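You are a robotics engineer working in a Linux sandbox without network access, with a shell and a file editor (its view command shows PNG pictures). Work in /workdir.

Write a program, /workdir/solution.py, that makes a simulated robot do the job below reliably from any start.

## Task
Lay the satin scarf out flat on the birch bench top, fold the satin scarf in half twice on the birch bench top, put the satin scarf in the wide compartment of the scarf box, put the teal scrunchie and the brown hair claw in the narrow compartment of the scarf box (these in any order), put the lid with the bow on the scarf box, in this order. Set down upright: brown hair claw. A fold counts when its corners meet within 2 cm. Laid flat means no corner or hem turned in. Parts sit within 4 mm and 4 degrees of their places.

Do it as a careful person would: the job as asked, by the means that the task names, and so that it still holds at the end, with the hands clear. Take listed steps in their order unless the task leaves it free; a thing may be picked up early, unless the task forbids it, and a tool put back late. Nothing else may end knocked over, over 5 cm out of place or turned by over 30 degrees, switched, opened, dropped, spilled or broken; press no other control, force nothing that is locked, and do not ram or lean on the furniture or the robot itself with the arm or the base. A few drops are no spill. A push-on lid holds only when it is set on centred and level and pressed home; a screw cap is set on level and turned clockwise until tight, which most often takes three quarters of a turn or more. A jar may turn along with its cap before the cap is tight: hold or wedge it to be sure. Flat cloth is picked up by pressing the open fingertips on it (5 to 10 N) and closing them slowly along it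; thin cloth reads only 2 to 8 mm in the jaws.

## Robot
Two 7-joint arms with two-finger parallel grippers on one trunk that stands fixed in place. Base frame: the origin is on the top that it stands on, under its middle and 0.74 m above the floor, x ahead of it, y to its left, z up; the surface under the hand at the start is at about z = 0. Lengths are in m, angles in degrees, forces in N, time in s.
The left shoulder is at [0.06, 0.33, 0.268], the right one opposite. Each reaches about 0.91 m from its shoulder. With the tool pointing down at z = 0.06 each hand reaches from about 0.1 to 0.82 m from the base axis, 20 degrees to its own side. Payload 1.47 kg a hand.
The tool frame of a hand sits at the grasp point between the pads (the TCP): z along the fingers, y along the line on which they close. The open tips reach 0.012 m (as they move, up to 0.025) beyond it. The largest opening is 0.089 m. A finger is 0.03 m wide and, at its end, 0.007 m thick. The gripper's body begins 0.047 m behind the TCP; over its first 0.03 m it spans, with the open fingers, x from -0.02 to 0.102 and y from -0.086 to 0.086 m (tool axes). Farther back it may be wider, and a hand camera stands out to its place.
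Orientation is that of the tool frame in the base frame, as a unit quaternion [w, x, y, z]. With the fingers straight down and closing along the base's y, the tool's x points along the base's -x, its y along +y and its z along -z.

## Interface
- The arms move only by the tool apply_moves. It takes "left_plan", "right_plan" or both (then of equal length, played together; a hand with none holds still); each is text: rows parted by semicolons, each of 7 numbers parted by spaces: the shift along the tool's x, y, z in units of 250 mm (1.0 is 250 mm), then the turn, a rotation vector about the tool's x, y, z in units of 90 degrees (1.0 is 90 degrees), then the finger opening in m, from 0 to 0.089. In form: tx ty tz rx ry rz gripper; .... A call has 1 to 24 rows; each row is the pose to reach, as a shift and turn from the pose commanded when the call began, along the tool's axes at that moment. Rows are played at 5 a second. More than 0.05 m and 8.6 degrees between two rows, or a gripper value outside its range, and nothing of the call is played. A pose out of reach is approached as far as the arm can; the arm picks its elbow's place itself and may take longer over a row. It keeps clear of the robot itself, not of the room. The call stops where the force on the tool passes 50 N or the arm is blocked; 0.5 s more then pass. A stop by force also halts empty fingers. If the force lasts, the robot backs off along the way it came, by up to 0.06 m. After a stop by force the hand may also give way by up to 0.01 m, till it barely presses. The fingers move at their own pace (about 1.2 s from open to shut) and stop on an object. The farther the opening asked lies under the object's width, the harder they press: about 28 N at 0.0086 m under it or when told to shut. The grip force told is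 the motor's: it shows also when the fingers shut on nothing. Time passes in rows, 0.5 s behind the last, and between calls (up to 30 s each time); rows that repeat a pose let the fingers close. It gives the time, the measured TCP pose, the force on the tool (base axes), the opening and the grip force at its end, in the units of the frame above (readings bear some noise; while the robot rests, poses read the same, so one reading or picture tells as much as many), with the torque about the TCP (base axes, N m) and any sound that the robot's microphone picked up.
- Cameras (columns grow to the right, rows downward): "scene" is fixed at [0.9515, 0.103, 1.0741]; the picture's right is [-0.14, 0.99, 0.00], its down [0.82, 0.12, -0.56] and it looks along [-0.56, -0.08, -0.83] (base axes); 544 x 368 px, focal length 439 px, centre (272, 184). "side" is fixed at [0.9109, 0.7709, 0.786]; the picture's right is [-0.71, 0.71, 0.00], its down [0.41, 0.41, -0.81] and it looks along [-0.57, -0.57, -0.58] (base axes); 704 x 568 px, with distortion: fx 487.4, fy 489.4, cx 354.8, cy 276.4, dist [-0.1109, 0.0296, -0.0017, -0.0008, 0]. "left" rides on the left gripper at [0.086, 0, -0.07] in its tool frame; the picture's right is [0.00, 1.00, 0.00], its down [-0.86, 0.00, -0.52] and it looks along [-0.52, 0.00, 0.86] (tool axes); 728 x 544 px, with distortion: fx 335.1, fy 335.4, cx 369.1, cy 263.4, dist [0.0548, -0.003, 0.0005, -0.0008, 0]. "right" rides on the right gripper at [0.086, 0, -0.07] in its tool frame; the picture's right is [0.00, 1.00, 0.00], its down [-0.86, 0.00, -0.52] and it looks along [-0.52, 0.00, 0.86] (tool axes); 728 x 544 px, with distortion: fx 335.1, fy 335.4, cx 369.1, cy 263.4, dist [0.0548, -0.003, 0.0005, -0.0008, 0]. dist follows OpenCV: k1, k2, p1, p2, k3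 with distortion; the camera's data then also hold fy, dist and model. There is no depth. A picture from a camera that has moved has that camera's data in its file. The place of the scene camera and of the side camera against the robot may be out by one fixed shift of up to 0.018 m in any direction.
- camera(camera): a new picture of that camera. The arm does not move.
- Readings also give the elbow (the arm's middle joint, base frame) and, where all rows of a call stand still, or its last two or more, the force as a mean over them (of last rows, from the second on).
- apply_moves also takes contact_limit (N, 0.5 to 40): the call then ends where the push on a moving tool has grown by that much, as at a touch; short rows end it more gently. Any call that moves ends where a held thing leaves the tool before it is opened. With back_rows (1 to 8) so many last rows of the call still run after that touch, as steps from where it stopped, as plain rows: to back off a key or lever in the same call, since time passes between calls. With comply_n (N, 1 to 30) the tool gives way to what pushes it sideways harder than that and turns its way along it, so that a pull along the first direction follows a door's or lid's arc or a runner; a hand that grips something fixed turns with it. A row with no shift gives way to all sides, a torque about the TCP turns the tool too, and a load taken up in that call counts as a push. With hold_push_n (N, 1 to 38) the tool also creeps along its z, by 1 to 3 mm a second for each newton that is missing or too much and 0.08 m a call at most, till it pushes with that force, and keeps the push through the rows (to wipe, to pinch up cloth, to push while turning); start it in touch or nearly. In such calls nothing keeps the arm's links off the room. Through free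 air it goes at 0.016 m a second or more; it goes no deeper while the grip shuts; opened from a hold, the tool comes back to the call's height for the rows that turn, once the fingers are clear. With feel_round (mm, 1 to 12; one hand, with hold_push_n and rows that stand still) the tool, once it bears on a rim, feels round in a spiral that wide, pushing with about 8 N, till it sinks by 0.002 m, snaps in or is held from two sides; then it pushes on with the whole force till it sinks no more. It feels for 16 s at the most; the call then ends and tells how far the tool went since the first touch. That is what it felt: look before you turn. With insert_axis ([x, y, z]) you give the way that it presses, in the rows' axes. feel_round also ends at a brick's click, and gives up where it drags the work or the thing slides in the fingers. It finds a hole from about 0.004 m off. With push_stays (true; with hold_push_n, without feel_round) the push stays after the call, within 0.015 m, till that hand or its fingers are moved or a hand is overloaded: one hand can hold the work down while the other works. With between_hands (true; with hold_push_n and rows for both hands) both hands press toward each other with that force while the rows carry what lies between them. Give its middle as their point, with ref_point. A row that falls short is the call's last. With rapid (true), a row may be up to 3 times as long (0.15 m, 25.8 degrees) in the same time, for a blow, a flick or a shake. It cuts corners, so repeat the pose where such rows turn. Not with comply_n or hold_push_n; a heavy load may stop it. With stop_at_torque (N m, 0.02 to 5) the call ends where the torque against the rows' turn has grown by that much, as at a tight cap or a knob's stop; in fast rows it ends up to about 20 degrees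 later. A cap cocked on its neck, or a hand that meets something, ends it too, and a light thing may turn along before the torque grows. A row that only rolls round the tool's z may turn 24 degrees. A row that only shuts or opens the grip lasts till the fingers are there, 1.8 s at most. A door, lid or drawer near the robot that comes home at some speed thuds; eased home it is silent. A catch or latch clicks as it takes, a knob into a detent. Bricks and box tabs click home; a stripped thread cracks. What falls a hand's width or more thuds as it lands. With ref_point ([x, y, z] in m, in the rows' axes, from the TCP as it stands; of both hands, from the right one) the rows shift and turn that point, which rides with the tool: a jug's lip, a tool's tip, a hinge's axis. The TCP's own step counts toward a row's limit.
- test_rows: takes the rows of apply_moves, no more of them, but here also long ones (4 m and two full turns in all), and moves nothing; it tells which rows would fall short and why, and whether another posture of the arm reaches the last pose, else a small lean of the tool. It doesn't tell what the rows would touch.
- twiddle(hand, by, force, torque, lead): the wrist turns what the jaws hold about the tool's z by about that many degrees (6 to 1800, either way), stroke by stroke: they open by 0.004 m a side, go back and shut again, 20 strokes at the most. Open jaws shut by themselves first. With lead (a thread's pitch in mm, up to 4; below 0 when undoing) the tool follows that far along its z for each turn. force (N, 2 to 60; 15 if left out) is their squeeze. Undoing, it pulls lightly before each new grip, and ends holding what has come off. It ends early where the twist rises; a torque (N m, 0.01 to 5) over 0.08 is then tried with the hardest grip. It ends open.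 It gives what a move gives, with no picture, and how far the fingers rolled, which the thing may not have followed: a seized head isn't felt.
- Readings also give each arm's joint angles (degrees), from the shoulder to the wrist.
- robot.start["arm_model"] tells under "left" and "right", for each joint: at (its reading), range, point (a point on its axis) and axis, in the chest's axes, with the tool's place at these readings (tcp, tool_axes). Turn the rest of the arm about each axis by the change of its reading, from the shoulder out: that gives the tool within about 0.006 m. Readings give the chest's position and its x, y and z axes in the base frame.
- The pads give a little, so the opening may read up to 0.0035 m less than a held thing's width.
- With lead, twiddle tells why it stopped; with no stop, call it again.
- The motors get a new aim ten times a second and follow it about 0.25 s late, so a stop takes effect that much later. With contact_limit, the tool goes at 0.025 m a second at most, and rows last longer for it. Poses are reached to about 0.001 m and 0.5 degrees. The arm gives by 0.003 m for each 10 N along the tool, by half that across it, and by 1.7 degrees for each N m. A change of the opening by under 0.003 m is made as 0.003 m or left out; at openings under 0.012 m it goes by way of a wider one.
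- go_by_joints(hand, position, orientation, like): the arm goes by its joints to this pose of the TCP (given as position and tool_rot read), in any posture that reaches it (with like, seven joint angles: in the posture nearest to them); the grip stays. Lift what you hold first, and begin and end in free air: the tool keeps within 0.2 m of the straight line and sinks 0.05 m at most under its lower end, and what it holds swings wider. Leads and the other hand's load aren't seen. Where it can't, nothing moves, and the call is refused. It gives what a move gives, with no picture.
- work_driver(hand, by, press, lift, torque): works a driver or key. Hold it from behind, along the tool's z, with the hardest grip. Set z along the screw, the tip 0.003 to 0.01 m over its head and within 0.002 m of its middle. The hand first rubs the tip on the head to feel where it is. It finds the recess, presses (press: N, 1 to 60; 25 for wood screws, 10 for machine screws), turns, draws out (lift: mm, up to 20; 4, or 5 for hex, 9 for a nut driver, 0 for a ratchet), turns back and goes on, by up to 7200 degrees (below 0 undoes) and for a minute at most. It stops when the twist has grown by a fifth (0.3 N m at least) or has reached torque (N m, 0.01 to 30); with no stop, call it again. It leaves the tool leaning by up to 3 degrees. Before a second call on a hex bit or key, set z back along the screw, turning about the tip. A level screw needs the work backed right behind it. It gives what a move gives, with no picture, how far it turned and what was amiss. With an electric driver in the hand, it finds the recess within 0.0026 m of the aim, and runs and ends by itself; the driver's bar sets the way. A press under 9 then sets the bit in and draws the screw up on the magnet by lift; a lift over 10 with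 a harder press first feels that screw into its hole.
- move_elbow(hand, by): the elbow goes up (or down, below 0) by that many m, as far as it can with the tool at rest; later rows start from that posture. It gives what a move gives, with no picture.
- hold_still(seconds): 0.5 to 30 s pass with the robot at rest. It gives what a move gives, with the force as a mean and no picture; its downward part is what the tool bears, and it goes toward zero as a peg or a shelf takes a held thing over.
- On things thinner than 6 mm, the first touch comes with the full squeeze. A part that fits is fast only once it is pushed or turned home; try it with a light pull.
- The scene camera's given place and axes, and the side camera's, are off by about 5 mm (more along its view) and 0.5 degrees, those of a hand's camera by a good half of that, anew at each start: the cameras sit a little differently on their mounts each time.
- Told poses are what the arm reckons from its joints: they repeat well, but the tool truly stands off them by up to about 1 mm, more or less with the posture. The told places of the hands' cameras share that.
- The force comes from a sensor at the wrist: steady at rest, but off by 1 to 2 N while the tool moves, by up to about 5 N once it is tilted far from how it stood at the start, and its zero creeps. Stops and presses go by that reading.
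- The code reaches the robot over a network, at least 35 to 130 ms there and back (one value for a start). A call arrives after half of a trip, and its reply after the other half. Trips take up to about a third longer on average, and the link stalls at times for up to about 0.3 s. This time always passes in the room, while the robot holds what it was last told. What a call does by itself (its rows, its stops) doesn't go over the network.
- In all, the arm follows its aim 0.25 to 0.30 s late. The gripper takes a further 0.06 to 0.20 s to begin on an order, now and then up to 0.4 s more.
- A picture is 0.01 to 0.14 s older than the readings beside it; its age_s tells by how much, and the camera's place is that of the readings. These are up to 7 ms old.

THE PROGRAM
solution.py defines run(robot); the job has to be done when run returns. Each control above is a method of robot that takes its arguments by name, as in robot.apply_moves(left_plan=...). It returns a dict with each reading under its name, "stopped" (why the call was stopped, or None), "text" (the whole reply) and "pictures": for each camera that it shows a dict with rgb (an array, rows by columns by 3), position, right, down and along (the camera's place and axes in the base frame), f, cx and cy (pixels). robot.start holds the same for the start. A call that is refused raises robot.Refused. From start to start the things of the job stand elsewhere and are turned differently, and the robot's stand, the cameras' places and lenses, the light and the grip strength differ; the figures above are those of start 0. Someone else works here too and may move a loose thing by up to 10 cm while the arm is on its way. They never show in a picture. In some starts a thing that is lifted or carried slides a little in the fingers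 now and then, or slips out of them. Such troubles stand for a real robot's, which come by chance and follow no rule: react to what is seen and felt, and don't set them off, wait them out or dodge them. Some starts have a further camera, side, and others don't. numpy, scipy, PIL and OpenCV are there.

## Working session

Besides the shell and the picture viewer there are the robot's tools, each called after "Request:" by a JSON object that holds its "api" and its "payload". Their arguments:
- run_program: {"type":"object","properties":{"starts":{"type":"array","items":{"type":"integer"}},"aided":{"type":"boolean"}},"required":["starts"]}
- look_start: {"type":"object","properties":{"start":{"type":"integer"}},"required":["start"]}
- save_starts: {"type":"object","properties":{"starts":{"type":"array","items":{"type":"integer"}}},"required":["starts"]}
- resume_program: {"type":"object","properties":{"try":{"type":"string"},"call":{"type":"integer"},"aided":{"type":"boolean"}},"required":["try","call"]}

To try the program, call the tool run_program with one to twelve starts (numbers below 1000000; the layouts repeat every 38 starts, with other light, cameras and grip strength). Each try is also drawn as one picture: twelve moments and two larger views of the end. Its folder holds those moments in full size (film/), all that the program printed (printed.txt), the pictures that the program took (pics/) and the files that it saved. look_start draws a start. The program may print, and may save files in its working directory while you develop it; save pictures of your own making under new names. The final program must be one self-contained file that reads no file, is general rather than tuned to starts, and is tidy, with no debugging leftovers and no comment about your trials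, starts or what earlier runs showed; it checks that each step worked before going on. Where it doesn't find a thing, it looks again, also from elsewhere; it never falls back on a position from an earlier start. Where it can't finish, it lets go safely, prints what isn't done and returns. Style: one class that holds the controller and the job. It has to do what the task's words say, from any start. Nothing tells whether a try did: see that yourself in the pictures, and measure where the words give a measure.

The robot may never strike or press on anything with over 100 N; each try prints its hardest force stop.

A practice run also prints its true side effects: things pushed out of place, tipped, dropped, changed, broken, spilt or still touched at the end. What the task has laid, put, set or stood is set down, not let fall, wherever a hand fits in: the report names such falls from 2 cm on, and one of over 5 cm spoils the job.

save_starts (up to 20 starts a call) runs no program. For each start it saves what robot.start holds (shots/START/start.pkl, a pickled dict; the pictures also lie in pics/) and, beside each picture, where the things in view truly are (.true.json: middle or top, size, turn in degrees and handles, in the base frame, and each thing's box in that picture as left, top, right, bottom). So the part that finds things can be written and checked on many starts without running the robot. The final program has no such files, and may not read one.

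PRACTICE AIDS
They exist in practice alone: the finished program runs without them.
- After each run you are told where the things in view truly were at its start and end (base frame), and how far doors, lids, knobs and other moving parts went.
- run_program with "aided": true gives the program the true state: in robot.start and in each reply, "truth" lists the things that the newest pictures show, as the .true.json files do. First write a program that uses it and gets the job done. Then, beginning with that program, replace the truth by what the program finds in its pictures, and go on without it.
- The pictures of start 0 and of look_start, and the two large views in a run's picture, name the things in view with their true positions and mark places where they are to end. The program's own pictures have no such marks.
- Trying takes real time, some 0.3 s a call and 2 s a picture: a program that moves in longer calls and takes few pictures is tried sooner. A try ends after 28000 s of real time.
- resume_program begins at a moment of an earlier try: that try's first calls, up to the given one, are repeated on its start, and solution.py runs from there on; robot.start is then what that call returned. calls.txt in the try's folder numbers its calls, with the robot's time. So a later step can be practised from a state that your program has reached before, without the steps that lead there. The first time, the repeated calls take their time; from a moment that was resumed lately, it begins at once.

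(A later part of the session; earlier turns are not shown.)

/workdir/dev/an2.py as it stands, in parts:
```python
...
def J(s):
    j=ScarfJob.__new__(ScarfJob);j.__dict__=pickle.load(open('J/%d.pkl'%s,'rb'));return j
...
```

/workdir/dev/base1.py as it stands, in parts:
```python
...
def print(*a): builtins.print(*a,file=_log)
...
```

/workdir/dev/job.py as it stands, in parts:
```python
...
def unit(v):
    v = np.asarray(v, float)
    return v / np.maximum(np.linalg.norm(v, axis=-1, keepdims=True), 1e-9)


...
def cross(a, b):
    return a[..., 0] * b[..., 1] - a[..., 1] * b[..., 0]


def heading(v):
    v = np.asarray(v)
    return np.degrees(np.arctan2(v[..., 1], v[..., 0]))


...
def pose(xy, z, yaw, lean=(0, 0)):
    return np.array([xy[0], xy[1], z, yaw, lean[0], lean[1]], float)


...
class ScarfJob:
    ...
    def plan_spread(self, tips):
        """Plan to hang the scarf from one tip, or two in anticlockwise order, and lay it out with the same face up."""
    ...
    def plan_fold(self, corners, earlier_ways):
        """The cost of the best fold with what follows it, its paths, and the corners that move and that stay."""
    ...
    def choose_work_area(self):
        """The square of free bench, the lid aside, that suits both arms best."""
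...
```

```bash
cd /workdir/dev; cat src/b_arm.py; cat src/e_scarf.py
```

```text
    # ---- The arms' geometry

    @staticmethod
    def rotation(poses):
        poses = np.asarray(poses)
        zero = np.zeros(poses.shape[:-1])
        lean = Rotation.from_rotvec(np.stack([-poses[..., 5], poses[..., 4], zero], axis=-1), degrees=True)
        return lean * Rotation.from_euler("ZX", np.stack([poses[..., 3], zero + 180], axis=-1), degrees=True)

    def bearing(self, hand, place):
        return heading(np.asarray(place)[..., :2] - self.shoulder[hand][:2])

    def measured(self, hand):
        w, x, y, z = self.state[hand + "_tool_rot"]
        turn = Rotation.from_quat([x, y, z, w])
        along = turn.apply([0, 0, 1])
        tip = self.state[hand + "_position"] + TIP * along
        lean = -unit(along[:2]) * heading([-along[2], length(along[:2])])
        yaw = heading((Rotation.from_rotvec([lean[1], -lean[0], 0], degrees=True) * turn).apply([1, 0, 0]))
        near = self.bearing(hand, tip) + SIDE[hand] * self.state[hand + "_joint angles"][6]
        return pose(tip, tip[2], near + wrap(yaw - near), lean)

    def arm_shape(self, hand, poses):
        """Balls that enclose hand and forearm, and how awkward each pose is for the arm with its elbow up."""
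        axes = self.rotation(poses).as_matrix()
        along, shoulder = axes[:, :, 2], self.shoulder[hand]
        flange = poses[:, :3] - WRIST_TO_TIP * along
        outward = unit((flange - shoulder) * [1, 1, 0])
        forearm = outward
        for _ in range(3):
            offset = forearm + 0.5 * outward
            offset = unit(offset - dot(offset, along)[:, None] * along)
            wrist = flange - WRIST_OFFSET * offset
            reach, line = length(wrist - shoulder), unit(wrist - shoulder)
            upward = unit([0, 0, 1] - line[:, 2:] * line)
            rise = np.arccos(np.clip((reach**2 + FOREARM**2 - UPPER_ARM**2) / (2 * reach * FOREARM), -1, 1))[:, None]
            elbow = wrist - FOREARM * (line * np.cos(rise) - upward * np.sin(rise))
            rise = rise + np.radians(FOREARM_KINK)
            forearm = line * np.cos(rise) - upward * np.sin(rise)
        bend = np.degrees(np.arctan2(dot(forearm, offset), dot(forearm, along)))
        roll = np.abs(poses[:, 3] - heading(outward))
        centres = np.concatenate([poses[:, None, :3] + np.einsum("nij,kj->nki", axes, HAND_BALLS[:, :3]),
                                  np.linspace(wrist, elbow, 5, axis=1)[:, :4]], axis=1)
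        radii = np.r_[HAND_BALLS[:, 3], [0.058] * 4]
        to_trunk = (length(centres[..., :2]) - radii).min(axis=1)
        girth = radii[:-4] + 0.05 * (centres[:, :-4, 2] > 0.17)
        to_bases = np.min([(length(centres[:, :-4, :2] - base[:2]) - girth).min(axis=1)
                           for base in self.shoulder.values()], axis=0)
        to_wall = BENCH_DEPTH - np.maximum((self.behind_edge(centres[..., :2]) + radii).max(axis=1),
                                           self.behind_edge(elbow[:, :2]))
        strain = (20 * over(reach, 0.59) + 600 * over(reach, 0.632) + 10 * over(0.23, reach) + 300 * over(0.17, reach)
                  + 0.05 * over(20, bend) + 0.3 * over(5, bend) + 0.02 * over(roll, 100) + 0.4 * over(roll, 155)
                  + 20 * over(dot(shoulder - elbow, outward), 0.07) + 500 * over(0.067, poses[:, 2] + axes[:, 2] @ CAMERA)
                  + 300 * over(0.075, to_trunk) + 300 * over(0.09, to_bases) + 200 * over(0.06, to_wall))
        return centres, radii, strain

    def easy_lean(self, hand, place, z):
        """The lean that brings a far place within reach, or keeps the wrist clear of the robot at a near one."""
        outward = place - self.shoulder[hand][:2]
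        far = np.sqrt(0.59**2 - np.minimum(z, 0.5) ** 2) + WRIST_OFFSET
        lean = 200 * over(0.26, length(outward)) - np.minimum(200 * over(length(outward), far), 55)
        return unit(outward) * lean[..., None] + unit(place) * 200 * over(0.2, length(place))[..., None]

    def along_jaws(self, hand, towards):
        """The level direction of the line of the jaws, in the sense nearer to the given one."""
        line = leftward(way(self.aim[hand][3]))
        return line if line @ towards > 0 else -line

    def strain(self, paths):
        """How awkward paths of equal length, by hand, are at their worst, nearness of the arms included."""
        shapes = [self.arm_shape(hand, np.atleast_2d(path)) for hand, path in paths.items()]
        total = sum(shape[2].max() for shape in shapes)
        return total + self.crowding(*shapes).max() if len(shapes) == 2 else total

    @staticmethod
    def crowding(one, other):
        gap = (length(one[0][:, :, None] - other[0][:, None]) - one[1][:, None] - other[1]).min(axis=(1, 2))
        return 30 * over(0.03, gap) + 600 * over(0.012, gap)

    def easiest(self, choices):
        """From lists of (cost, path) by hand, the paths that go best together, and their strain.

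        The jaws are the same after half a turn, so each path is also tried that way round.
        """
        short_lists = []
        for hand, options in choices.items():
            rated = []
            for cost, path in options:
                path = np.atleast_2d(path)
                roll = np.mean(path[:, 3] - self.bearing(hand, path))
                for wanted in (wrap(roll), wrap(roll + 180)):
                    turned = path + pose((0, 0), 0, wanted - roll)
                    shape = self.arm_shape(hand, turned)
                    detour = 0.001 * abs(turned[0, 3] - self.aim[hand][3]) + self.unrest * (self.chance.random() - 0.5)
                    rated.append((cost + detour + shape[2].max(), turned, shape))
            short_lists.append(sorted(rated, key=lambda entry: entry[0])[:12])
        best, idle = (np.inf, None), [self.resting_shape(hand) for hand in HANDS if hand not in choices]
        for group in itertools.product(*short_lists):
            cost = sum(entry[0] for entry in group)
            if cost < best[0]:
                cost += self.crowding(*[entry[2] for entry in group], *idle).max()
            if cost < best[0]:
                best = (cost, {hand: entry[1] for hand, entry in zip(choices, group)})
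        return best

    # ---- Moving

    def force(self, hand):
        return np.array(self.state.get(hand + "_mean force", self.state[hand + "_wrist_force"]))

    def gap(self, hand):
        return self.state[hand + "_finger_gap"]

    def rows_text(self, hand, poses, openings):
        start = self.rotation(self.aim[hand])
        turns = self.rotation(poses)
        shifts = poses[:, :3] - turns.apply([0, 0, TIP]) - self.aim[hand][:3] + start.apply([0, 0, TIP])
        rows = np.c_[start.inv().apply(shifts) / 0.25, (start.inv() * turns).as_rotvec(degrees=True) / 90, openings]
        return "; ".join(" ".join(f"{value:.5f}" for value in row) for row in rows)

    def play(self, rows, openings=None, **options):
        """Play rows of poses, by hand. True if the hands got to the end of them."""
        count = len(next(iter(rows.values())))
        rows = {hand: np.array(poses) for hand, poses in rows.items()}
        openings = {hand: np.broadcast_to((openings or {}).get(hand, self.opening[hand]), count) for hand in rows}
        for part in np.array_split(np.arange(count), -(-count // 24)):
            plans = {hand + "_plan": self.rows_text(hand, rows[hand][part], openings[hand][part]) for hand in rows}
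            self.state = self.robot.apply_moves(**plans, **options)
            arrived = not self.state["stopped"]
            for hand in rows:
                wanted, now = rows[hand][part[-1]], self.measured(hand)
                miss = length(now[:3] - wanted[:3]) + 0.002 * length(now[3:] - wanted[3:])
                miss -= 0.0006 * length(self.force(hand))
                self.opening[hand] = openings[hand][part[-1]]
                self.aim[hand] = now if self.state["stopped"] or "hold_push_n" in options or miss > 0.003 else wanted
                arrived = arrived and (miss < 0.012 or "hold_push_n" in options)
            if not arrived:
                return False
        return True

    def move(self, paths, step=0.035, openings=None, rest=0, **options):
        """Go in straight lines through poses, by hand, in steps of a row."""
        keys = {hand: np.vstack([self.aim[hand], path]) for hand, path in paths.items()}
        legs = np.array([np.diff(path, axis=0) for path in keys.values()])
        counts = np.maximum(length(legs[..., :3]) / step, (np.abs(legs[..., 3]) + length(legs[..., 4:])) / 8.4)
        counts = np.maximum(np.ceil(counts.max(axis=0)), 1).astype(int)
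        rows = {hand: np.vstack([np.linspace(a, b, n + 1)[1:] for a, b, n in zip(path, path[1:], counts)]
                                + [path[-1]] * rest) for hand, path in keys.items()}
        return self.play(rows, openings, **options)

    def set_jaws(self, hands, opening):
        for _ in range(3):
            if self.play({hand: [self.aim[hand]] for hand in hands}, {hand: opening for hand in hands}):
                break

    def rest_pose(self, hand, roll=0.0):
        return pose(self.shoulder[hand][:2] + 0.38 * way(25 * SIDE[hand]), 0.12, 25 * SIDE[hand] + roll)

    def resting_shape(self, hand):
        return self.arm_shape(hand, self.rest_pose(hand)[None])

    def route(self, hand, goal):
        """Long rows to a pose: up clear of the things, then round the shoulder."""
        def leg(start, end):
            count = max(length(end[:3] - start[:3]) / 0.075, (abs(end[3] - start[3]) + length(end[4:] - start[4:])) / 22)
            return np.linspace(start, end, int(count) + 2)

        rise = self.aim[hand][None]
        if rise[0, 2] < CLEAR_HEIGHT - 0.01:
            place = rise[0, :2]
            rise = leg(rise[0], pose(place, CLEAR_HEIGHT, rise[0, 3], self.easy_lean(hand, place, CLEAR_HEIGHT)))
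        rows = leg(rise[-1], goal)
        ends = rows[[0, -1], :2] - self.shoulder[hand][:2]
        rows[:, :2] = self.shoulder[hand][:2] + (np.linspace(*length(ends), len(rows))[:, None]
                                                 * way(np.linspace(*heading(ends), len(rows))))
        rows[1:-1, 0] = np.maximum(rows[1:-1, 0], np.sqrt(over(0.22**2, rows[1:-1, 1] ** 2)))
        return np.vstack([rise[1:], rows[1:]])

    def travel(self, goals, opening=OPEN):
        """Bring empty hands to poses through the air; a hand without a goal gets out of the way."""
        openings = {hand: opening for hand in goals}
        goals = {hand: goals.get(hand, self.rest_pose(hand)) for hand in HANDS}
        for tolerated in (1, MAX_STRAIN, np.inf):
            if not any(map(self.wound_up, HANDS)) and self.play_apart(goals, openings, tolerated):
                return
            self.withdraw({hand: self.rest_pose(hand, goal[3] - self.bearing(hand, goal)) for hand, goal in goals.items()})
        raise Unfinished("the arms cannot get to where they are needed")

    def wound_up(self, hand):
        joints = self.state[hand + "_joint angles"]
        return max(abs(joints[2]), abs(joints[4])) > 85 or joints[5] < 0

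    def withdraw(self, goals):
        """Bring both hands to poses at the side; an arm that is stuck or wound up goes by its joints."""
        self.play_apart(goals)
        for hand, goal in goals.items():
            if length(self.aim[hand][:3] - goal[:3]) > 0.02:
                self.play({hand: self.route(hand, goal)}, rapid=True)
        for hand, goal in goals.items():
            if self.wound_up(hand) or length(self.aim[hand][:3] - goal[:3]) > 0.02:
                self.state = self.robot.go_by_joints(
                    hand=hand, position=shifted(goal, z=0.08)[:3].tolist(),
                    orientation=np.roll(self.rotation(goal).as_quat(), 1).tolist(),
                    like=REST_JOINTS + [float(SIDE[hand] * (goal[3] - self.bearing(hand, goal)))])
                self.aim[hand] = self.measured(hand)

    def raise_elbows(self):
        """An elbow drifts sideways as its hand turns; bring it back up, clear of the wall and the other arm."""
        for hand in HANDS:
            flange = self.aim[hand][:3] - self.rotation(self.aim[hand]).apply([0, 0, WRIST_TO_TIP])
            if abs(cross(way(self.bearing(hand, flange)), self.state[hand + "_elbow"] - self.shoulder[hand])) > 0.06:
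                self.state = self.robot.move_elbow(hand=hand, by=0.3)

    def play_apart(self, goals, openings=None, tolerated=np.inf):
        """Go to both goals together or, where the arms would meet, one after the other. True if the hands got there."""
        routes, timings = {hand: self.route(hand, goals[hand]) for hand in HANDS}, []
        for waits in ({}, {"left": len(routes["right"])}, {"right": len(routes["left"])}):
            count = max(waits.get(hand, 0) + len(routes[hand]) for hand in HANDS)
            rows = {hand: np.vstack([self.aim[hand]] * waits.get(hand, 0) + [routes[hand]]
                                    + [routes[hand][-1]] * count)[:count] for hand in HANDS}
            crowding = self.crowding(*[self.arm_shape(hand, rows[hand]) for hand in HANDS])
            timings.append((crowding.max() - crowding[-1] + 0.7 * bool(waits), rows))
        crowding, rows = min(timings, key=lambda timing: timing[0])
        if crowding > tolerated:
            return False
        arrived = self.play(rows, openings, rapid=True)
        self.raise_elbows()
        return arrived

    # ---- The scarf as it lies

    def scarf_in(self, picture, z=0.001):
        """The outline of the largest teal patch, anticlockwise in steps of 2 mm, and whether all of it is in view."""
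        mask = np.uint8(self.teal(picture))
        if "scrunchie" in self.places:
            ring = self.places["scrunchie"][:2] + 0.034 * way(np.arange(0, 360, 20))
            pixels = np.vstack([self.to_pixels(picture, ring, z) for z in (0.005, 0.022)])
            cv2.fillConvexPoly(mask, cv2.convexHull(np.int32(np.clip(pixels, -999, 9999))), 0)
        patches = [(self.on_level(picture, blob, z), blob) for blob in self.blobs(mask)]
        patches = [patch for patch in patches if self.behind_edge(patch[0].mean(axis=0)) > 0]
        outline, blob = max(patches, key=lambda patch: self.area(patch[0]), default=(None, None))
        if outline is None or self.area(outline) < 0.008:
            return None, False
        if cv2.contourArea(outline.astype(np.float32), oriented=True) < 0:
            outline = outline[::-1]
        outline = ndimage.gaussian_filter1d(outline, 1.0, axis=0, mode="wrap")
        outline = np.vstack([outline, outline[0]])
        run = np.r_[0, np.cumsum(length(np.diff(outline, axis=0)))]
        outline = np.column_stack([np.interp(np.arange(0, run[-1], 0.002), run, axis) for axis in outline.T])
        return outline, self.in_clear_view(picture, blob).all()

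    def look_at_scarf(self):
        for _ in range(4):
            picture = self.look_down(self.scarf_place, 0.59)
            outline, whole = self.scarf_in(picture)
            if outline is None:
                self.travel({})
                picture = self.picture("scene")
                outline = self.scarf_in(picture)[0]
            if outline is not None:
                self.scarf_place = np.array(cv2.minEnclosingCircle(outline.astype(np.float32))[0])
            if whole:
                break
        if outline is None:
            raise Unfinished("the scarf is nowhere to be seen")
        self.spot("box", picture)
        return outline, picture

    def tips_of(self, outline, picture):
        """The outline's points as (doubt, index, place, way inward); a bare corner of one layer has little doubt."""
        def angles(span):
            ahead, behind = np.roll(outline, -span, axis=0) - outline, np.roll(outline, span, axis=0) - outline
            return np.degrees(np.arctan2(cross(ahead, behind), dot(ahead, behind))) % 360

        close, middle, wide = angles(4), angles(9), angles(20)
        shade = np.log(self.channels(picture, 0.8)[1] + 10)
        creases = np.hypot(*np.gradient(shade))
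        tips = []
        for index in np.flatnonzero((close == ndimage.minimum_filter1d(close, 11, mode="wrap")) & (middle < 150)):
            around = np.roll(outline, -index, axis=0) - outline[index]
            ahead, behind = unit(around[15]), unit(around[-15])
            inward = way(heading(ahead) + (heading(behind) - heading(ahead)) % 360 / 2)
            crooked = np.abs(cross(ahead, around[:22])).max() + np.abs(cross(behind, around[-21:])).max()
            fan = outline[index] + np.arange(0.012, 0.05, 0.002)[:, None, None] * way(
                heading(inward) + np.linspace(-0.3, 0.3, 15) * min(wide[index], 120))
            x, y = self.to_pixels(picture, fan.reshape(-1, 2)).T
            creased = np.percentile(ndimage.map_coordinates(creases, [y, x], order=1), 97)
            doubt = (over(abs(middle[index] - 92), 6) / 20 + over(abs(wide[index] - 88), 8) / 25
                     + over(close[index], 108) / 15 + over(crooked, 0.005) / 0.01 + over(creased, 0.04) / 0.06)
            tips.append((doubt, index, outline[index] - 0.002 * inward, inward))
        return sorted(tips, key=lambda tip: tip[0])

    @staticmethod
    def corners_of(outline):
        """The four corners of a roughly oblong outline, anticlockwise."""
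        turn = cv2.minAreaRect(outline.astype(np.float32))[2]
        return np.array([outline[np.argmax(outline @ out)] + 0.002 * out for out in way(turn + np.arange(45, 360, 90))])

    def lies_flat(self, outline):
        corners = self.corners_of(outline)
        sides = length(corners - np.roll(corners, 1, axis=0))
        diagonals = length(corners[:2] - corners[2:])
        return (self.area(outline) > 0.962 * SCARF**2 and sides.min() > SCARF - 0.019
                and diagonals.min() > SCARF * 2**0.5 - 0.026)
```

```bash
cd /workdir/dev; cat s2.sh lg.sh an2.py; bash s2.sh 032_start794 | cut -c1-200 | head -70; echo; ./lg.sh 032_start784 138 153 220
```

```text
for d in ../runs/$1; do echo "== ${d:17}"; sed -E 's/stops so far: [0-9]+, the hardest at [0-9]+ N( \/ )?//' $d/log.txt | grep -E '^(STEP|flat|SHAKE|NOTE|FOLD|HELD|SNAP held|XFER|ERR|CRASH|   !)' | grep -v -E 'arm can: row 1( /|$)|survey None|! [0-9]+ *$|changed by as much' | sed -E 's/ dz 0//; s/ \[[-0-9 ]*\]\[.*//; s/flat\? //; s/ hand out of reach, approached as far as the arm can: row [0-9]+ \(row [0-9]+//; s/STEP |NOTE |SNAP |ERR |\(1 is at the shoulder\)|stopped in row|; the commanded.*//g; s/^ +//' | cut -c1-60 | tr '\n' ';'; echo; done
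#!/bin/bash
# lg.sh run from to
awk -v a=$2 -v b=$3 '/^    #/{n=substr($1,2)+0} n>=a&&n<=b' /workdir/runs/$1/log.txt | sed -E 's/ J\[[^]]*\]//g; s/, /,/g; s/ apply rows/ r/; s/ dt=[0-9.]+ w=[0-9]+//; s/^ +//' | cut -c1-${4:-200}
import pickle,glob,job,sys
from job import *
def J(s):
    j=ScarfJob.__new__(ScarfJob);j.__dict__=pickle.load(open('J/%d.pkl'%s,'rb'));return j
if __name__=='__main__':
  for s in map(int,sys.argv[1:]):
    j=J(s);j.places['lid']=pose((2,2),0,0);C=oblong(j.work_place,j.work_turn,(SCARF,SCARF))[[0,42,48,6]]
    c,P,n,f=j.plan_fold(C,[]);w=heading((f-n).sum(0));c1=j.fold_paths(n,f,1)[0]
    _,P,n,f=j.plan_fold(np.vstack([(n+f)/2,f[::-1]]),[w]);u=unit((f-n).sum(0));c2=j.fold_paths(n,f,2)[0]
    cb,P,lay=j.plan_boxing(((n+f)/2).mean(0),u,w);S=[j.arm_shape(h,P[h]) for h in HANDS]
    print(s,j.work_place.round(2),j.work_turn,'tot %.1f f1 %.1f f2 %.1f box %.1f'%(c,c1,c2,cb),'w %d u %d'%(w,heading(u)),'L %.1f R %.1f crowd %.1f'%(S[0][2].max(),S[1][2].max(),j.crowding(*S).max()),'lean %d %d'%(length(P['left'][0,4:]),length(P['right'][0,4:])),'end %.0f'%(-1e3*(P['right'][0]-P['left'][0])[:2]@way(w)),'turn %d'%lay.turn)
== 794
make_room None t=50;0.24;0.96;0.41;0.38;SHAKE;0.28;0.32;0.58;0.81;0.76;0.42;0.68;0.67;0.45;box_scarf the scarf does not lie flat t=454;0.45;cap;

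#138 r 8  t=231 |l [0.408,-0.008,0.042] F[-0.1,0.3,0.3] gap 0.0104/26.4
#139 r 1  t=231 |l [0.408,-0.009,0.042] F[-0.4,0.3,0.1] gap 0.0104/26.8
NOTE jam ['left']
#140 r 5  t=233 |l [0.407,-0.009,0.041] F[-0.2,0.2,0.3] gap 0.0025/28.0
#141 r 1  t=235 |r [0.354,0.047,0.053] F[0.2,-0.2,-0.4] gap 0.0295/0.0
#142 r 2  t=236 |r [0.34,0.074,0.098] F[0.4,-0.2,0.1] gap 0.0295/0.1
#143 r 9 {'rapid': True} t=237 |r [0.384,0.023,0.116] F[-0.7,0.1,0.2] gap 0.0295/0.0
! 143 stops so far: 1,the hardest at 50 N / stopped in row 4 (right hand): the force on the tool passed its limit at 50 N (the readings are from after the stop) (hand on the other arm); the commanded pose is now the meas
pic 144 left [[0.336,-0.149,0.0],[0.337,-0.141,0.015],[0.335,-0.147,0.012],[0.339,-0.151,0.004]] 0.23 0.053
TAG 144 held
SNAP held True 2.5 [-4 1 1 2][-4 -1 4 1]
#145 r 17  t=239 |l [0.41,-0.01,0.05] F[-0.3,0.0,0.3] gap 0.0025/27.8
! 145 left hand out of reach,approached as far as the arm can: row 3 (row 3: the arm would meet the other arm; short by 0.018 m and 8.0 degrees) / stops so far: 2,the hardest at 50 N / stopped in row 3 (right hand): the 
#146 r 2  t=240 |r [0.369,0.074,0.119] F[0.4,-0.1,0.2] gap 0.0778/0.0
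! 146 stops so far: 2,the hardest at 50 N
#147 r 8 {'rapid': True} t=241 |r [0.378,0.062,0.124] F[-9.0,17.1,1.5] gap 0.0886/0.1
! 147 right hand out of reach,approached as far as the arm can: row 1 (row 1: the arm would meet the other arm; short by 0.056 m and 12.0 degrees) / stops so far: 2,the hardest at 50 N
#148 r 19  t=243 |l [0.409,-0.019,0.152] F[16.7,-14.4,-12.9] gap 0.0025/27.5
! 148 left hand out of reach,approached as far as the arm can: row 4 (row 4: the arm would meet the other arm; short by 0.03 m and 3.0 degrees) / stops so far: 2,the hardest at 50 N
#149 r 5  t=244 |l [0.405,-0.012,0.147] F[17.8,-25.7,-5.0] gap 0.0025/27.8
! 149 left hand out of reach,approached as far as the arm can: row 1 (row 1: the arm would meet the other arm; short by 0.017 m and 0.0 degrees) / stops so far: 2,the hardest at 50 N
#150 r 1  t=245 |l [0.405,-0.011,0.146] F[18.8,-24.5,-5.0] gap 0.0497/0.0 |r [0.373,0.067,0.128] F[-18.7,24.7,5.5] gap 0.05/0.1
! 150 stops so far: 2,the hardest at 50 N
#151 r 15 {'rapid': True} t=246 |l [0.416,0.014,0.15] F[-0.4,-1.2,-0.3] gap 0.0497/0.0 |r [0.372,0.079,0.137] F[0.4,0.0,1.6] gap 0.05/0.1
! 151 stops so far: 3,the hardest at 54 N / stopped in row 2 (left hand): the force on the tool passed its limit at 54 N (the readings are from after the stop); the commanded pose is now the measured one
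#152 move_ rows 1 {'hand': 'left','by': 0.3} t=248 |l [0.417,0.015,0.15] F[0.0,0.0,0.2] gap 0.0497/0.0 |r [0.372,0.078,0.134] F[0.0,-0.2,0.0] gap 0.05/0.0
! 152 left hand out of reach,approached as far as the arm can: row 1 / stops so far: 3,the hardest at 54 N
#153 r 7 {'rapid': True} t=250 |l [0.398,0.49,0.146] F[0.1,-0.1,0.1] gap 0.0497/0.0
! 153 stops so far: 3,the hardest at 54 N
```

```bash
cd /workdir/dev; for r in 794 777; do echo == $r; grep -v -E '^    #|^pic|^   pic|^TAG' ../runs/032_start$r/log.txt | sed -E 's/stops so far: [0-9]+, the hardest at [0-9]+ N( \/ )?//' | grep -v -E '! [0-9]+ *$' | cut -c1-190 | head -60; done; cat wrap.py | head -120
```

```text
== 794
  pic 1 scene [[0.324, -0.03, 0.0], [0.447, 0.032, 0.0], [0.399, 0.156, 0.002], [0.225, 0.018, 0.0]] 0.26 0.071
  pic 3 left [[0.324, -0.03, 0.0], [0.447, 0.032, 0.0], [0.399, 0.156, 0.002], [0.225, 0.018, 0.0]] 0.26 0.071
  pic 5 left [[0.324, -0.03, 0.0], [0.447, 0.032, 0.0], [0.399, 0.156, 0.002], [0.225, 0.018, 0.0]] 0.26 0.071
  pic 7 right [[0.324, -0.03, 0.0], [0.447, 0.032, 0.0], [0.399, 0.156, 0.002], [0.225, 0.018, 0.0]] 0.26 0.071
  pic 9 right [[0.324, -0.03, 0.0], [0.447, 0.032, 0.0], [0.399, 0.156, 0.002], [0.225, 0.018, 0.0]] 0.26 0.071
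  pic 11 left [[0.324, -0.03, 0.0], [0.447, 0.032, 0.0], [0.399, 0.156, 0.002], [0.225, 0.018, 0.0]] 0.26 0.071
  pic 13 left [[0.324, -0.03, 0.0], [0.447, 0.032, 0.0], [0.399, 0.156, 0.002], [0.225, 0.018, 0.0]] 0.26 0.071
  pic 15 right [[0.324, -0.03, 0.0], [0.447, 0.032, 0.0], [0.399, 0.156, 0.002], [0.225, 0.018, 0.0]] 0.26 0.071
   ! 17 right hand out of reach, approached as far as the arm can: row 1
  pic 18 right [[0.324, -0.03, 0.0], [0.447, 0.032, 0.0], [0.399, 0.156, 0.002], [0.225, 0.018, 0.0]] 0.26 0.071
STEP survey None t=24
  pic 20 left [[0.324, -0.03, 0.0], [0.447, 0.032, 0.0], [0.399, 0.156, 0.002], [0.225, 0.018, 0.0]] 0.26 0.071
  pic 22 left [[0.324, -0.03, 0.0], [0.447, 0.032, 0.0], [0.399, 0.156, 0.002], [0.225, 0.018, 0.0]] 0.26 0.071
   ! 29 stopped in row 5 (left hand): the force on the tool changed by as much as was asked; the commanded pose now lies on the row's line, as far along as the tool got
  pic 33 left [[0.324, -0.03, 0.0], [0.447, 0.032, 0.0], [0.399, 0.156, 0.002], [0.225, 0.018, 0.0]] 0.26 0.071
STEP make_room None t=50
  pic 35 right [[0.324, -0.03, 0.0], [0.447, 0.032, 0.0], [0.399, 0.156, 0.002], [0.225, 0.018, 0.0]] 0.26 0.071
flat? 0.24
   ! 45 stopped in row 15 (left hand): the force on the tool changed by as much as was asked; the commanded pose now lies on the row's line, as far along as the tool got
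  pic 51 left [[0.315, -0.334, 0.004], [0.513, -0.049, 0.0], [0.228, 0.147, 0.007], [0.037, -0.124, 0.004]] 0.96 0.012
flat? 0.96
  pic 65 left [[0.272, -0.056, 0.0], [0.397, -0.308, 0.012], [0.425, 0.033, 0.008], [0.296, 0.089, 0.003]] 0.42 0.034
flat? 0.41
   ! 67 right hand out of reach, approached as far as the arm can: row 1
  pic 80 right [[0.254, -0.058, 0.0], [0.173, -0.212, 0.002], [0.386, 0.05, 0.006], [0.314, 0.095, 0.0]] 0.38 0.036
flat? 0.38
SHAKE
  pic 99 left [[0.344, -0.115, 0.007], [0.208, -0.108, 0.002], [0.312, -0.223, 0.0], [0.357, -0.233, 0.0]] 0.29 0.034
flat? 0.28
   ! 113 stopped in row 2 (right hand): the force on the tool changed by as much as was asked; the commanded pose now lies on the row's line, as far along as the tool got
   ! 114 stopped in row 3 (left hand): the force on the tool changed by as much as was asked; the commanded pose now lies on the row's line, as far along as the tool got
  pic 120 right [[0.269, -0.031, 0.008], [0.206, 0.109, 0.001], [0.171, -0.042, 0.0], [0.28, -0.074, 0.0]] 0.32 0.032
flat? 0.32
   ! 122 left hand out of reach, approached as far as the arm can: row 1
  pic 133 left [[0.448, -0.074, 0.0], [0.259, 0.162, 0.001], [0.28, -0.011, 0.0], [0.352, -0.191, 0.001]] 0.58 0.042
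flat? 0.58
   ! 135 right hand out of reach, approached as far as the arm can: row 1
   ! 145 stopped in row 3 (left hand): the force on the tool changed by as much as was asked; the commanded pose now lies on the row's line, as far along as the tool got
   ! 146 stopped in row 3 (right hand): the force on the tool changed by as much as was asked; the commanded pose now lies on the row's line, as far along as the tool got
   ! 152 right hand out of reach, approached as far as the arm can: row 1
  pic 153 right [[0.506, -0.085, 0.003], [0.216, 0.114, 0.003], [0.243, -0.06, 0.0], [0.295, -0.37, 0.0]] 0.81 0.026
flat? 0.81
  pic 167 right [[0.432, -0.181, 0.003], [0.436, 0.173, 0.004], [0.325, 0.041, 0.0], [0.081, -0.166, 0.0]] 0.76 0.031
flat? 0.76
  pic 186 left [[0.387, -0.333, 0.002], [0.404, -0.103, 0.002], [0.36, -0.009, 0.002], [0.284, -0.145, 0.0]] 0.43 0.036
flat? 0.42
   ! 195 stopped in row 6 (left hand): the force on the tool changed by as much as was asked; the commanded pose now lies on the row's line, as far along as the tool got
   ! 201 left hand out of reach, approached as far as the arm can: row 1
  pic 202 left [[0.162, -0.245, 0.004], [0.48, -0.105, 0.002], [0.342, 0.075, 0.003], [0.218, -0.046, 0.0]] 0.68 0.032
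flat? 0.68
   ! 212 stopped in row 4 (right hand): the force on the tool changed by as much as was asked; the commanded pose now lies on the row's line, as far along as the tool got
  pic 218 left [[0.134, -0.237, 0.003], [0.457, -0.111, 0.003], [0.338, 0.08, 0.0], [0.23, -0.041, 0.0]] 0.66 0.029
flat? 0.67
  pic 231 left [[0.245, -0.061, 0.0], [0.389, -0.311, 0.006], [0.453, 0.03, 0.005], [0.251, 0.03, 0.0]] 0.46 0.042
flat? 0.45
STEP box_scarf the scarf does not lie flat t=454
   ! 234 right hand out of reach, approached as far as the arm can: row 1
  pic 236 left [[0.245, -0.061, 0.0], [0.389, -0.311, 0.006], [0.453, 0.03, 0.005], [0.251, 0.03, 0.0]] 0.46 0.042
flat? 0.45
NOTE cap
== 777
  pic 1 scene [[0.416, -0.089, 0.0], [0.51, 0.018, 0.0], [0.379, 0.121, 0.0], [0.283, 0.004, 0.002]] 0.33 0.067
  pic 3 left [[0.416, -0.089, 0.0], [0.51, 0.018, 0.0], [0.379, 0.121, 0.0], [0.283, 0.004, 0.002]] 0.33 0.067
  pic 5 left [[0.416, -0.089, 0.0], [0.51, 0.018, 0.0], [0.379, 0.121, 0.0], [0.283, 0.004, 0.002]] 0.33 0.067
  pic 7 right [[0.416, -0.089, 0.0], [0.51, 0.018, 0.0], [0.379, 0.121, 0.0], [0.283, 0.004, 0.002]] 0.33 0.067
  pic 9 right [[0.416, -0.089, 0.0], [0.51, 0.018, 0.0], [0.379, 0.121, 0.0], [0.283, 0.004, 0.002]] 0.33 0.067
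  pic 11 left [[0.416, -0.089, 0.0], [0.51, 0.018, 0.0], [0.379, 0.121, 0.0], [0.283, 0.004, 0.002]] 0.33 0.067
  pic 13 left [[0.416, -0.089, 0.0], [0.51, 0.018, 0.0], [0.379, 0.121, 0.0], [0.283, 0.004, 0.002]] 0.33 0.067
  pic 15 right [[0.416, -0.089, 0.0], [0.51, 0.018, 0.0], [0.379, 0.121, 0.0], [0.283, 0.004, 0.002]] 0.33 0.067
   ! 17 right hand out of reach, approached as far as the arm can: row 1
  pic 18 right [[0.416, -0.089, 0.0], [0.51, 0.018, 0.0], [0.379, 0.121, 0.0], [0.283, 0.004, 0.002]] 0.33 0.067
STEP survey None t=25
  pic 20 left [[0.416, -0.089, 0.0], [0.51, 0.018, 0.0], [0.379, 0.121, 0.0], [0.283, 0.004, 0.002]] 0.33 0.067
  pic 22 left [[0.416, -0.089, 0.0], [0.51, 0.018, 0.0], [0.379, 0.121, 0.0], [0.283, 0.004, 0.002]] 0.33 0.067
  pic 33 left [[0.416, -0.089, 0.0], [0.51, 0.018, 0.0], [0.379, 0.121, 0.0], [0.283, 0.004, 0.002]] 0.33 0.067
STEP make_room None t=51
  pic 35 right [[0.416, -0.089, 0.0], [0.51, 0.018, 0.0], [0.379, 0.121, 0.0], [0.283, 0.004, 0.002]] 0.33 0.067
flat? 0.34
   ! 44 stopped in row 14 (left hand): the force on the tool changed by as much as was asked; the commanded pose now lies on the row's line, as far along as the tool got
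  pic 50 left [[0.342, -0.281, 0.0], [0.514, -0.023, 0.0], [0.184, 0.094, 0.005], [0.289, -0.059, 0.0]] 0.71 0.037
flat? 0.72
  pic 64 left [[0.311, -0.13, 0.0], [0.329, -0.119, 0.002], [0.508, 0.073, 0.0], [0.464, -0.084, 0.009]] 0.4 0.039
flat? 0.4
   ! 79 left hand out of reach, approached as far as the arm can: row 1
  pic 80 right [[0.302, -0.129, 0.0], [0.319, -0.117, 0.001], [0.501, 0.062, 0.0], [0.453, -0.086, 0.009]] 0.4 0.034
flat? 0.4
NOTE jam ['left']
SHAKE
  pic 99 left [[0.338, -0.058, 0.0], [0.299, 0.064, 0.004], [0.475, 0.166, 0.0], [0.362, 0.07, 0.025]] 0.32 0.054
flat? 0.31
   ! 103 stopped in row 4 (right hand): the force on the tool changed by as much as was asked; the commanded pose now lies on the row's line, as far along as the tool got
   ! 114 stopped in row 8 (left hand): the force on the tool changed by as much as was asked; the commanded pose now lies on the row's line, as far along as the tool got
  pic 120 left [[0.371, -0.208, 0.0], [0.221, -0.193, 0.006], [0.221, 0.035, 0.004], [0.249, -0.11, 0.008]] 0.36 0.037
flat? 0.36
   ! 141 right hand out of reach, approached as far as the arm can: row 1
  pic 142 right [[0.458, -0.267, 0.0], [0.359, -0.143, 0.001], [0.173, -0.044, 0.012], [0.26, -0.182, 0.023]] 0.4 0.035
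flat? 0.4
   ! 152 stopped in row 3 (right hand): the force on the tool changed by as much as was asked; the commanded pose now lies on the row's line, as far along as the tool got
   ! 153 stopped in row 3 (left hand): the force on the tool changed by as much as was asked; the commanded pose now lies on the row's line, as far along as the tool got
   ! 159 right hand out of reach, approached as far as the arm can: row 1
  pic 160 right [[0.631, -0.092, 0.0], [0.346, -0.293, 0.003], [0.144, -0.01, 0.0], [0.317, -0.026, 0.003]] 0.81 0.026
flat? 0.83
  pic 179 left [[0.606, -0.071, 0.001], [0.364, -0.32, 0.003], [0.12, -0.084, 0.0], [0.345, 0.168, 0.0]] 0.98 0.012
flat? 0.98
FOLD 1 dz 0 t=337 #179 -43 12.5 [-338 1 -347 7][-166 -171 172 176]
   ! 181 right hand out of reach, approached as far as the arm can: row 1
  pic 182 left [[0.606, -0.071, 0.001], [0.364, -0.32, 0.003], [0.12, -0.084, 0.0], [0.345, 0.168, 0.0]] 0.98 0.012
  pic 183 right [[0.606, -0.071, 0.001], [0.364, -0.32, 0.003], [0.12, -0.084, 0.0], [0.345, 0.168, 0.0]] 0.98 0.012
OFF o[1 0][3 -4] 
NOTE jam ['right']
HELD 2.1 2.1
  pic 192 left [[0.61, -0.072, 0.001], [0.368, -0.321, 0.004], [0.162, -0.127, 0.046], [0.39, 0.125, 0.045]] 0.82 0.068
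  pic 193 right [[0.61, -0.072, 0.001], [0.368, -0.321, 0.004], [0.162, -0.127, 0.046], [0.39, 0.125, 0.045]] 0.82 0.068
  pic 195 left [[0.612, -0.074, 0.001], [0.367, -0.32, 0.004], [0.241, -0.202, 0.159], [0.475, 0.047, 0.164]] 0.53 0.181
  pic 196 right [[0.612, -0.074, 0.001], [0.367, -0.32, 0.004], [0.241, -0.203, 0.159], [0.475, 0.047, 0.164]] 0.53 0.181
OFF o[7 9][6 3] [-169 3 -169 14][-170 -169 173 178]
  pic 203 left [[0.618, -0.076, 0.0], [0.367, -0.318, 0.005], [0.364, -0.32, 0.013], [0.611, -0.073, 0.01]] 0.5 0.014
ERR fold1 True 13 [175 354 171 353] 0.99 [1 2 12 19][-171 -167 178 181]
  pic 205 left [[0.618, -0.076, 0.0], [0.367, -0.318, 0.005], [0.364, -0.32, 0.013], [0.611, -0.073, 0.01]] 0.5 0.014
FOLD 2 dz 0 t=371 #205 -135 7.5 [-355 -352 -3 -6][92 85 85 86]
  pic 207 right [[0.618, -0.076, 0.0], [0.367, -0.318, 0.005], [0.364, -0.32, 0.013], [0.611, -0.073, 0.01]] 0.5 0.014

import os,re,time,pickle,traceback,builtins
_log=open('log.txt','w',buffering=1)
def log(*a):
    builtins.print(*[np.round(x,3).tolist() if isinstance(x,(np.ndarray,float)) else x for x in a],file=_log)
MAXWALL=2500
class Cap(BaseException): pass
class Spy:
    def __init__(s,robot):
        s.r=robot;s.start=dict(robot.start);s.Refused=robot.Refused;s.n=0;s.T={};s.t0=time.time();s.note(s.start)
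        if 'left_position' not in s.start: s.start.update(robot.hold_still(seconds=.5))
        s.start.setdefault('arm_model',{'left':{'point':[[.06,.33,0]]},'right':{'point':[[.06,-.33,0]]}})
        s.t=s.start['time_s'];s.last=s.start
    def note(s,r):
        for t in r.get('truth',[]): s.T[t['name']]=t
    def camera(s,camera):
        if time.time()-s.t0>MAXWALL+60: raise Cap
        r=s.r.camera(camera=camera);s.n+=1;s.note(r);p=dict(r['pictures'][camera],camera=camera,gap=s.last.get(camera+'_finger_gap'),truth=dict(s.T))
        cv2.imwrite('p%03d_%s.png'%(s.n,camera),p.pop('rgb')[...,::-1]);pickle.dump(p,open('p%03d_%s.pkl'%(s.n,camera),'wb'))
        t=s.T.get('satin scarf',{})
        log('  pic',s.n,camera,t.get('own_corners'),t.get('lies_open'),t.get('top_z'));return r
    def __getattr__(s,name):
        def call(**k):
            if time.time()-s.t0>MAXWALL: raise Cap
            w=time.time();r=getattr(s.r,name)(**k);s.n+=1
            if 'time_s' in r:
                hs=[h for h in HANDS if h+'_plan' in k] or HANDS
                log('    #%d %s rows %d %s t=%.0f dt=%.1f w=%.0f'%(s.n,name[:5],k.get(hs[0]+'_plan','').count(';')+1,{a:b for a,b in k.items() if 'plan' not in a} or '',r['time_s'],r['time_s']-s.t,time.time()-w),
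                    *['|%s %s F%s gap %s/%s J%s'%(h[0],np.round(r[h+'_position'],3).tolist(),r[h+'_wrist_force'],r[h+'_finger_gap'],r[h+'_finger_force'],np.int32(r[h+'_joint angles']).tolist()) for h in hs])
                s.t=r['time_s'];s.last=r
                x=[l for l in r['text'].split('\n') if not re.match(r'(left_|right_|chest|time_s|left joints|right joints)',l)]
                if x: log('   !',s.n,' / '.join(x)[:260])
            return r
        return call
def traced(cls,names):
    for n in names:
        def mk(f,n):
            def g(self,*a,**k):
                log('>',n,'#%d'%self.robot.n);r=f(self,*a,**k)
                if r is not None and len(repr(r))<200: log('<',n,r)
                return r
            return g
        if hasattr(cls,n): setattr(cls,n,mk(getattr(cls,n),n))
def run(robot):
    start=int(re.findall(r'start(\d+)',os.getcwd())[0]);spy=Spy(robot)
    try: main(spy,start)
    except Cap: log('NOTE cap')
    except Exception: log('CRASH',traceback.format_exc());builtins.print('crash')
    log('END t=%.0f wall=%.0f'%(spy.t,time.time()-spy.t0))
```

```bash
cd /workdir/dev; ls J | tr '\n' ' '; cat > an4.py <<'E'
from an2 import *
def tips(C):
    C=np.array(C)[:,:2];m=C.mean(0)
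    if cross(C[1]-C[0],C[2]-C[1])<0: C=C[::-1]
    return [(0,i,c,unit(unit(C[i-1]-c)+unit(C[(i+1)%4]-c))) for i,c in enumerate(C)]
for s,C in [(34,[[0.315,-0.334],[0.513,-0.049],[0.228,0.147],[0.037,-0.124]]),(34,[[0.506,-0.085],[0.216,0.114],[0.01,-0.17],[0.295,-0.37]]),(34,[[0.432,-0.181],[0.436,0.173],[0.085,0.18],[0.081,-0.166]]),(17,[[0.342,-0.281],[0.514,-0.023],[0.22,0.15],[0.05,-0.1]])]:
    j=J(s);j.places['lid']=pose((2,2),0,0);j.choose_work_area();T=tips(C);j.scarf_place=np.mean(C,0)
    print(s,j.work_place.round(2),j.work_turn,'box',j.places['box'].round(2),'edge',j.front_edge)
    for i in range(4):
        st,P,lay=j.plan_spread([T[i],T[(i+1)%4]]);print('  pair',i,'%.1f'%st,'ahead %d turn %d'%(heading(lay.ahead),lay.turn),end=' | ')
        st,P,lay=j.plan_spread([T[i]]);print('one %.1f'%st,'ahead %d turn %d'%(heading(lay.ahead),lay.turn))
    print('  fold %.1f'%j.plan_fold(np.array([t[2] for t in T]),[])[0])
E
python3 an4.py; ./lg.sh 032_start794 51 65 170 | grep '^#'
```

```text
0.pkl 1.pkl 10.pkl 11.pkl 12.pkl 13.pkl 14.pkl 15.pkl 16.pkl 17.pkl 18.pkl 19.pkl 2.pkl 20.pkl 21.pkl 22.pkl 23.pkl 24.pkl 25.pkl 26.pkl 27.pkl 28.pkl 29.pkl 3.pkl 30.pkl 31.pkl 32.pkl 33.pkl 34.pkl 35.pkl 37.pkl 5.pkl 6.pkl 7.pkl 8.pkl 9.pkl 34 [ 0.33 -0.1 ] -45 box [6.0000e-01 1.5000e-01 0.0000e+00 2.3799e+02 0.0000e+00 0.0000e+00] edge (array([ 0.70710678, -0.70710678]), np.float64(0.5075000000000001))
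  pair 0 19.5 ahead -45 turn -10 | one 0.4 ahead -90 turn -9
  pair 1 18.3 ahead -45 turn -100 | one 0.4 ahead 90 turn 79
  pair 2 14.2 ahead 135 turn -9 | one 0.7 ahead 90 turn -10
  pair 3 24.1 ahead -135 turn -7 | one 13.6 ahead 180 turn -8
  fold 28.2
34 [ 0.33 -0.1 ] -45 box [6.0000e-01 1.5000e-01 0.0000e+00 2.3799e+02 0.0000e+00 0.0000e+00] edge (array([ 0.70710678, -0.70710678]), np.float64(0.5075000000000001))
  pair 0 18.5 ahead -45 turn -100 | one 0.4 ahead 90 turn 80
  pair 1 15.3 ahead 135 turn -8 | one 0.1 ahead 90 turn -9
  pair 2 40.6 ahead -45 turn 79 | one 15.2 ahead 180 turn -9
  pair 3 21.6 ahead -45 turn -8 | one 2.3 ahead -90 turn -9
  fold 35.4
34 [ 0.33 -0.1 ] -45 box [6.0000e-01 1.5000e-01 0.0000e+00 2.3799e+02 0.0000e+00 0.0000e+00] edge (array([ 0.70710678, -0.70710678]), np.float64(0.5075000000000001))
  pair 0 18.5 ahead -45 turn -44 | one 0.2 ahead -90 turn -43
  pair 1 14.4 ahead 135 turn 46 | one 0.3 ahead 90 turn 45
  pair 2 32.2 ahead 135 turn -44 | one 14.1 ahead 90 turn -44
  pair 3 13.4 ahead -135 turn -42 | one 11.2 ahead 180 turn -43
  fold 14.3
17 [ 0.35 -0.07] -45 box [6.4000e-01 1.4000e-01 0.0000e+00 2.2301e+02 0.0000e+00 0.0000e+00] edge (array([ 0.70710678, -0.70710678]), np.float64(0.5075000000000001))
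  pair 0 16.7 ahead 45 turn 78 | one 0.1 ahead -90 turn -12
  pair 1 15.9 ahead 45 turn -14 | one 0.2 ahead 0 turn -12
  pair 2 13.7 ahead 135 turn -10 | one 0.7 ahead 180 turn 77
  pair 3 17.6 ahead -135 turn -13 | one 12.0 ahead 180 turn -11
  fold 30.6
#52 r 9 {'rapid': True} t=90 |l [0.405,0.49,0.146] F[0.1,0.0,0.3] gap 0.0877/0.0 |r [0.474,-0.055,0.111] F[0.2,-0.2,0.0] gap 0.0358/0.0
#53 r 2  t=91 |r [0.474,-0.056,0.076] F[-0.6,-0.4,0.1] gap 0.0358/0.1
#54 r 1  t=92 |r [0.474,-0.056,0.041] F[-0.1,-0.1,0.0] gap 0.0358/0.1
#55 r 4 {'contact_limit': 11} t=94 |r [0.475,-0.055,0.026] F[-0.4,0.0,3.8] gap 0.0358/0.4
#56 r 1  t=94 |r [0.475,-0.055,0.026] F[-0.6,-0.5,5.5] gap 0.0358/0.4
#57 r 8  t=97 |r [0.476,-0.055,0.026] F[-0.4,-0.1,5.4] gap 0.0019/4.4
#58 r 2  t=98 |r [0.475,-0.056,0.037] F[0.1,-0.3,0.3] gap 0.0019/4.5
#59 r 14  t=101 |r [0.274,-0.093,0.486] F[0.0,-0.2,0.0] gap 0.0019/4.5
#60 r 13  t=105 |r [0.264,0.118,0.485] F[0.0,-0.1,-0.3] gap 0.0019/4.0
#61 r 19  t=110 |r [0.36,-0.232,0.071] F[0.0,-0.4,0.1] gap 0.0019/4.1
#62 r 2 {'contact_limit': 10} t=114 |r [0.371,-0.274,0.034] F[-0.1,0.1,0.4] gap 0.0019/4.6
#63 r 7  t=116 |r [0.377,-0.295,0.119] F[0.0,-0.3,0.2] gap 0.0358/0.0
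#64 r 10 {'rapid': True} t=119 |l [0.274,-0.1,0.492] F[0.2,0.1,0.3] gap 0.0877/0.2 |r [0.404,-0.492,0.148] F[0.1,0.0,0.2] gap 0.0358/0.1
```

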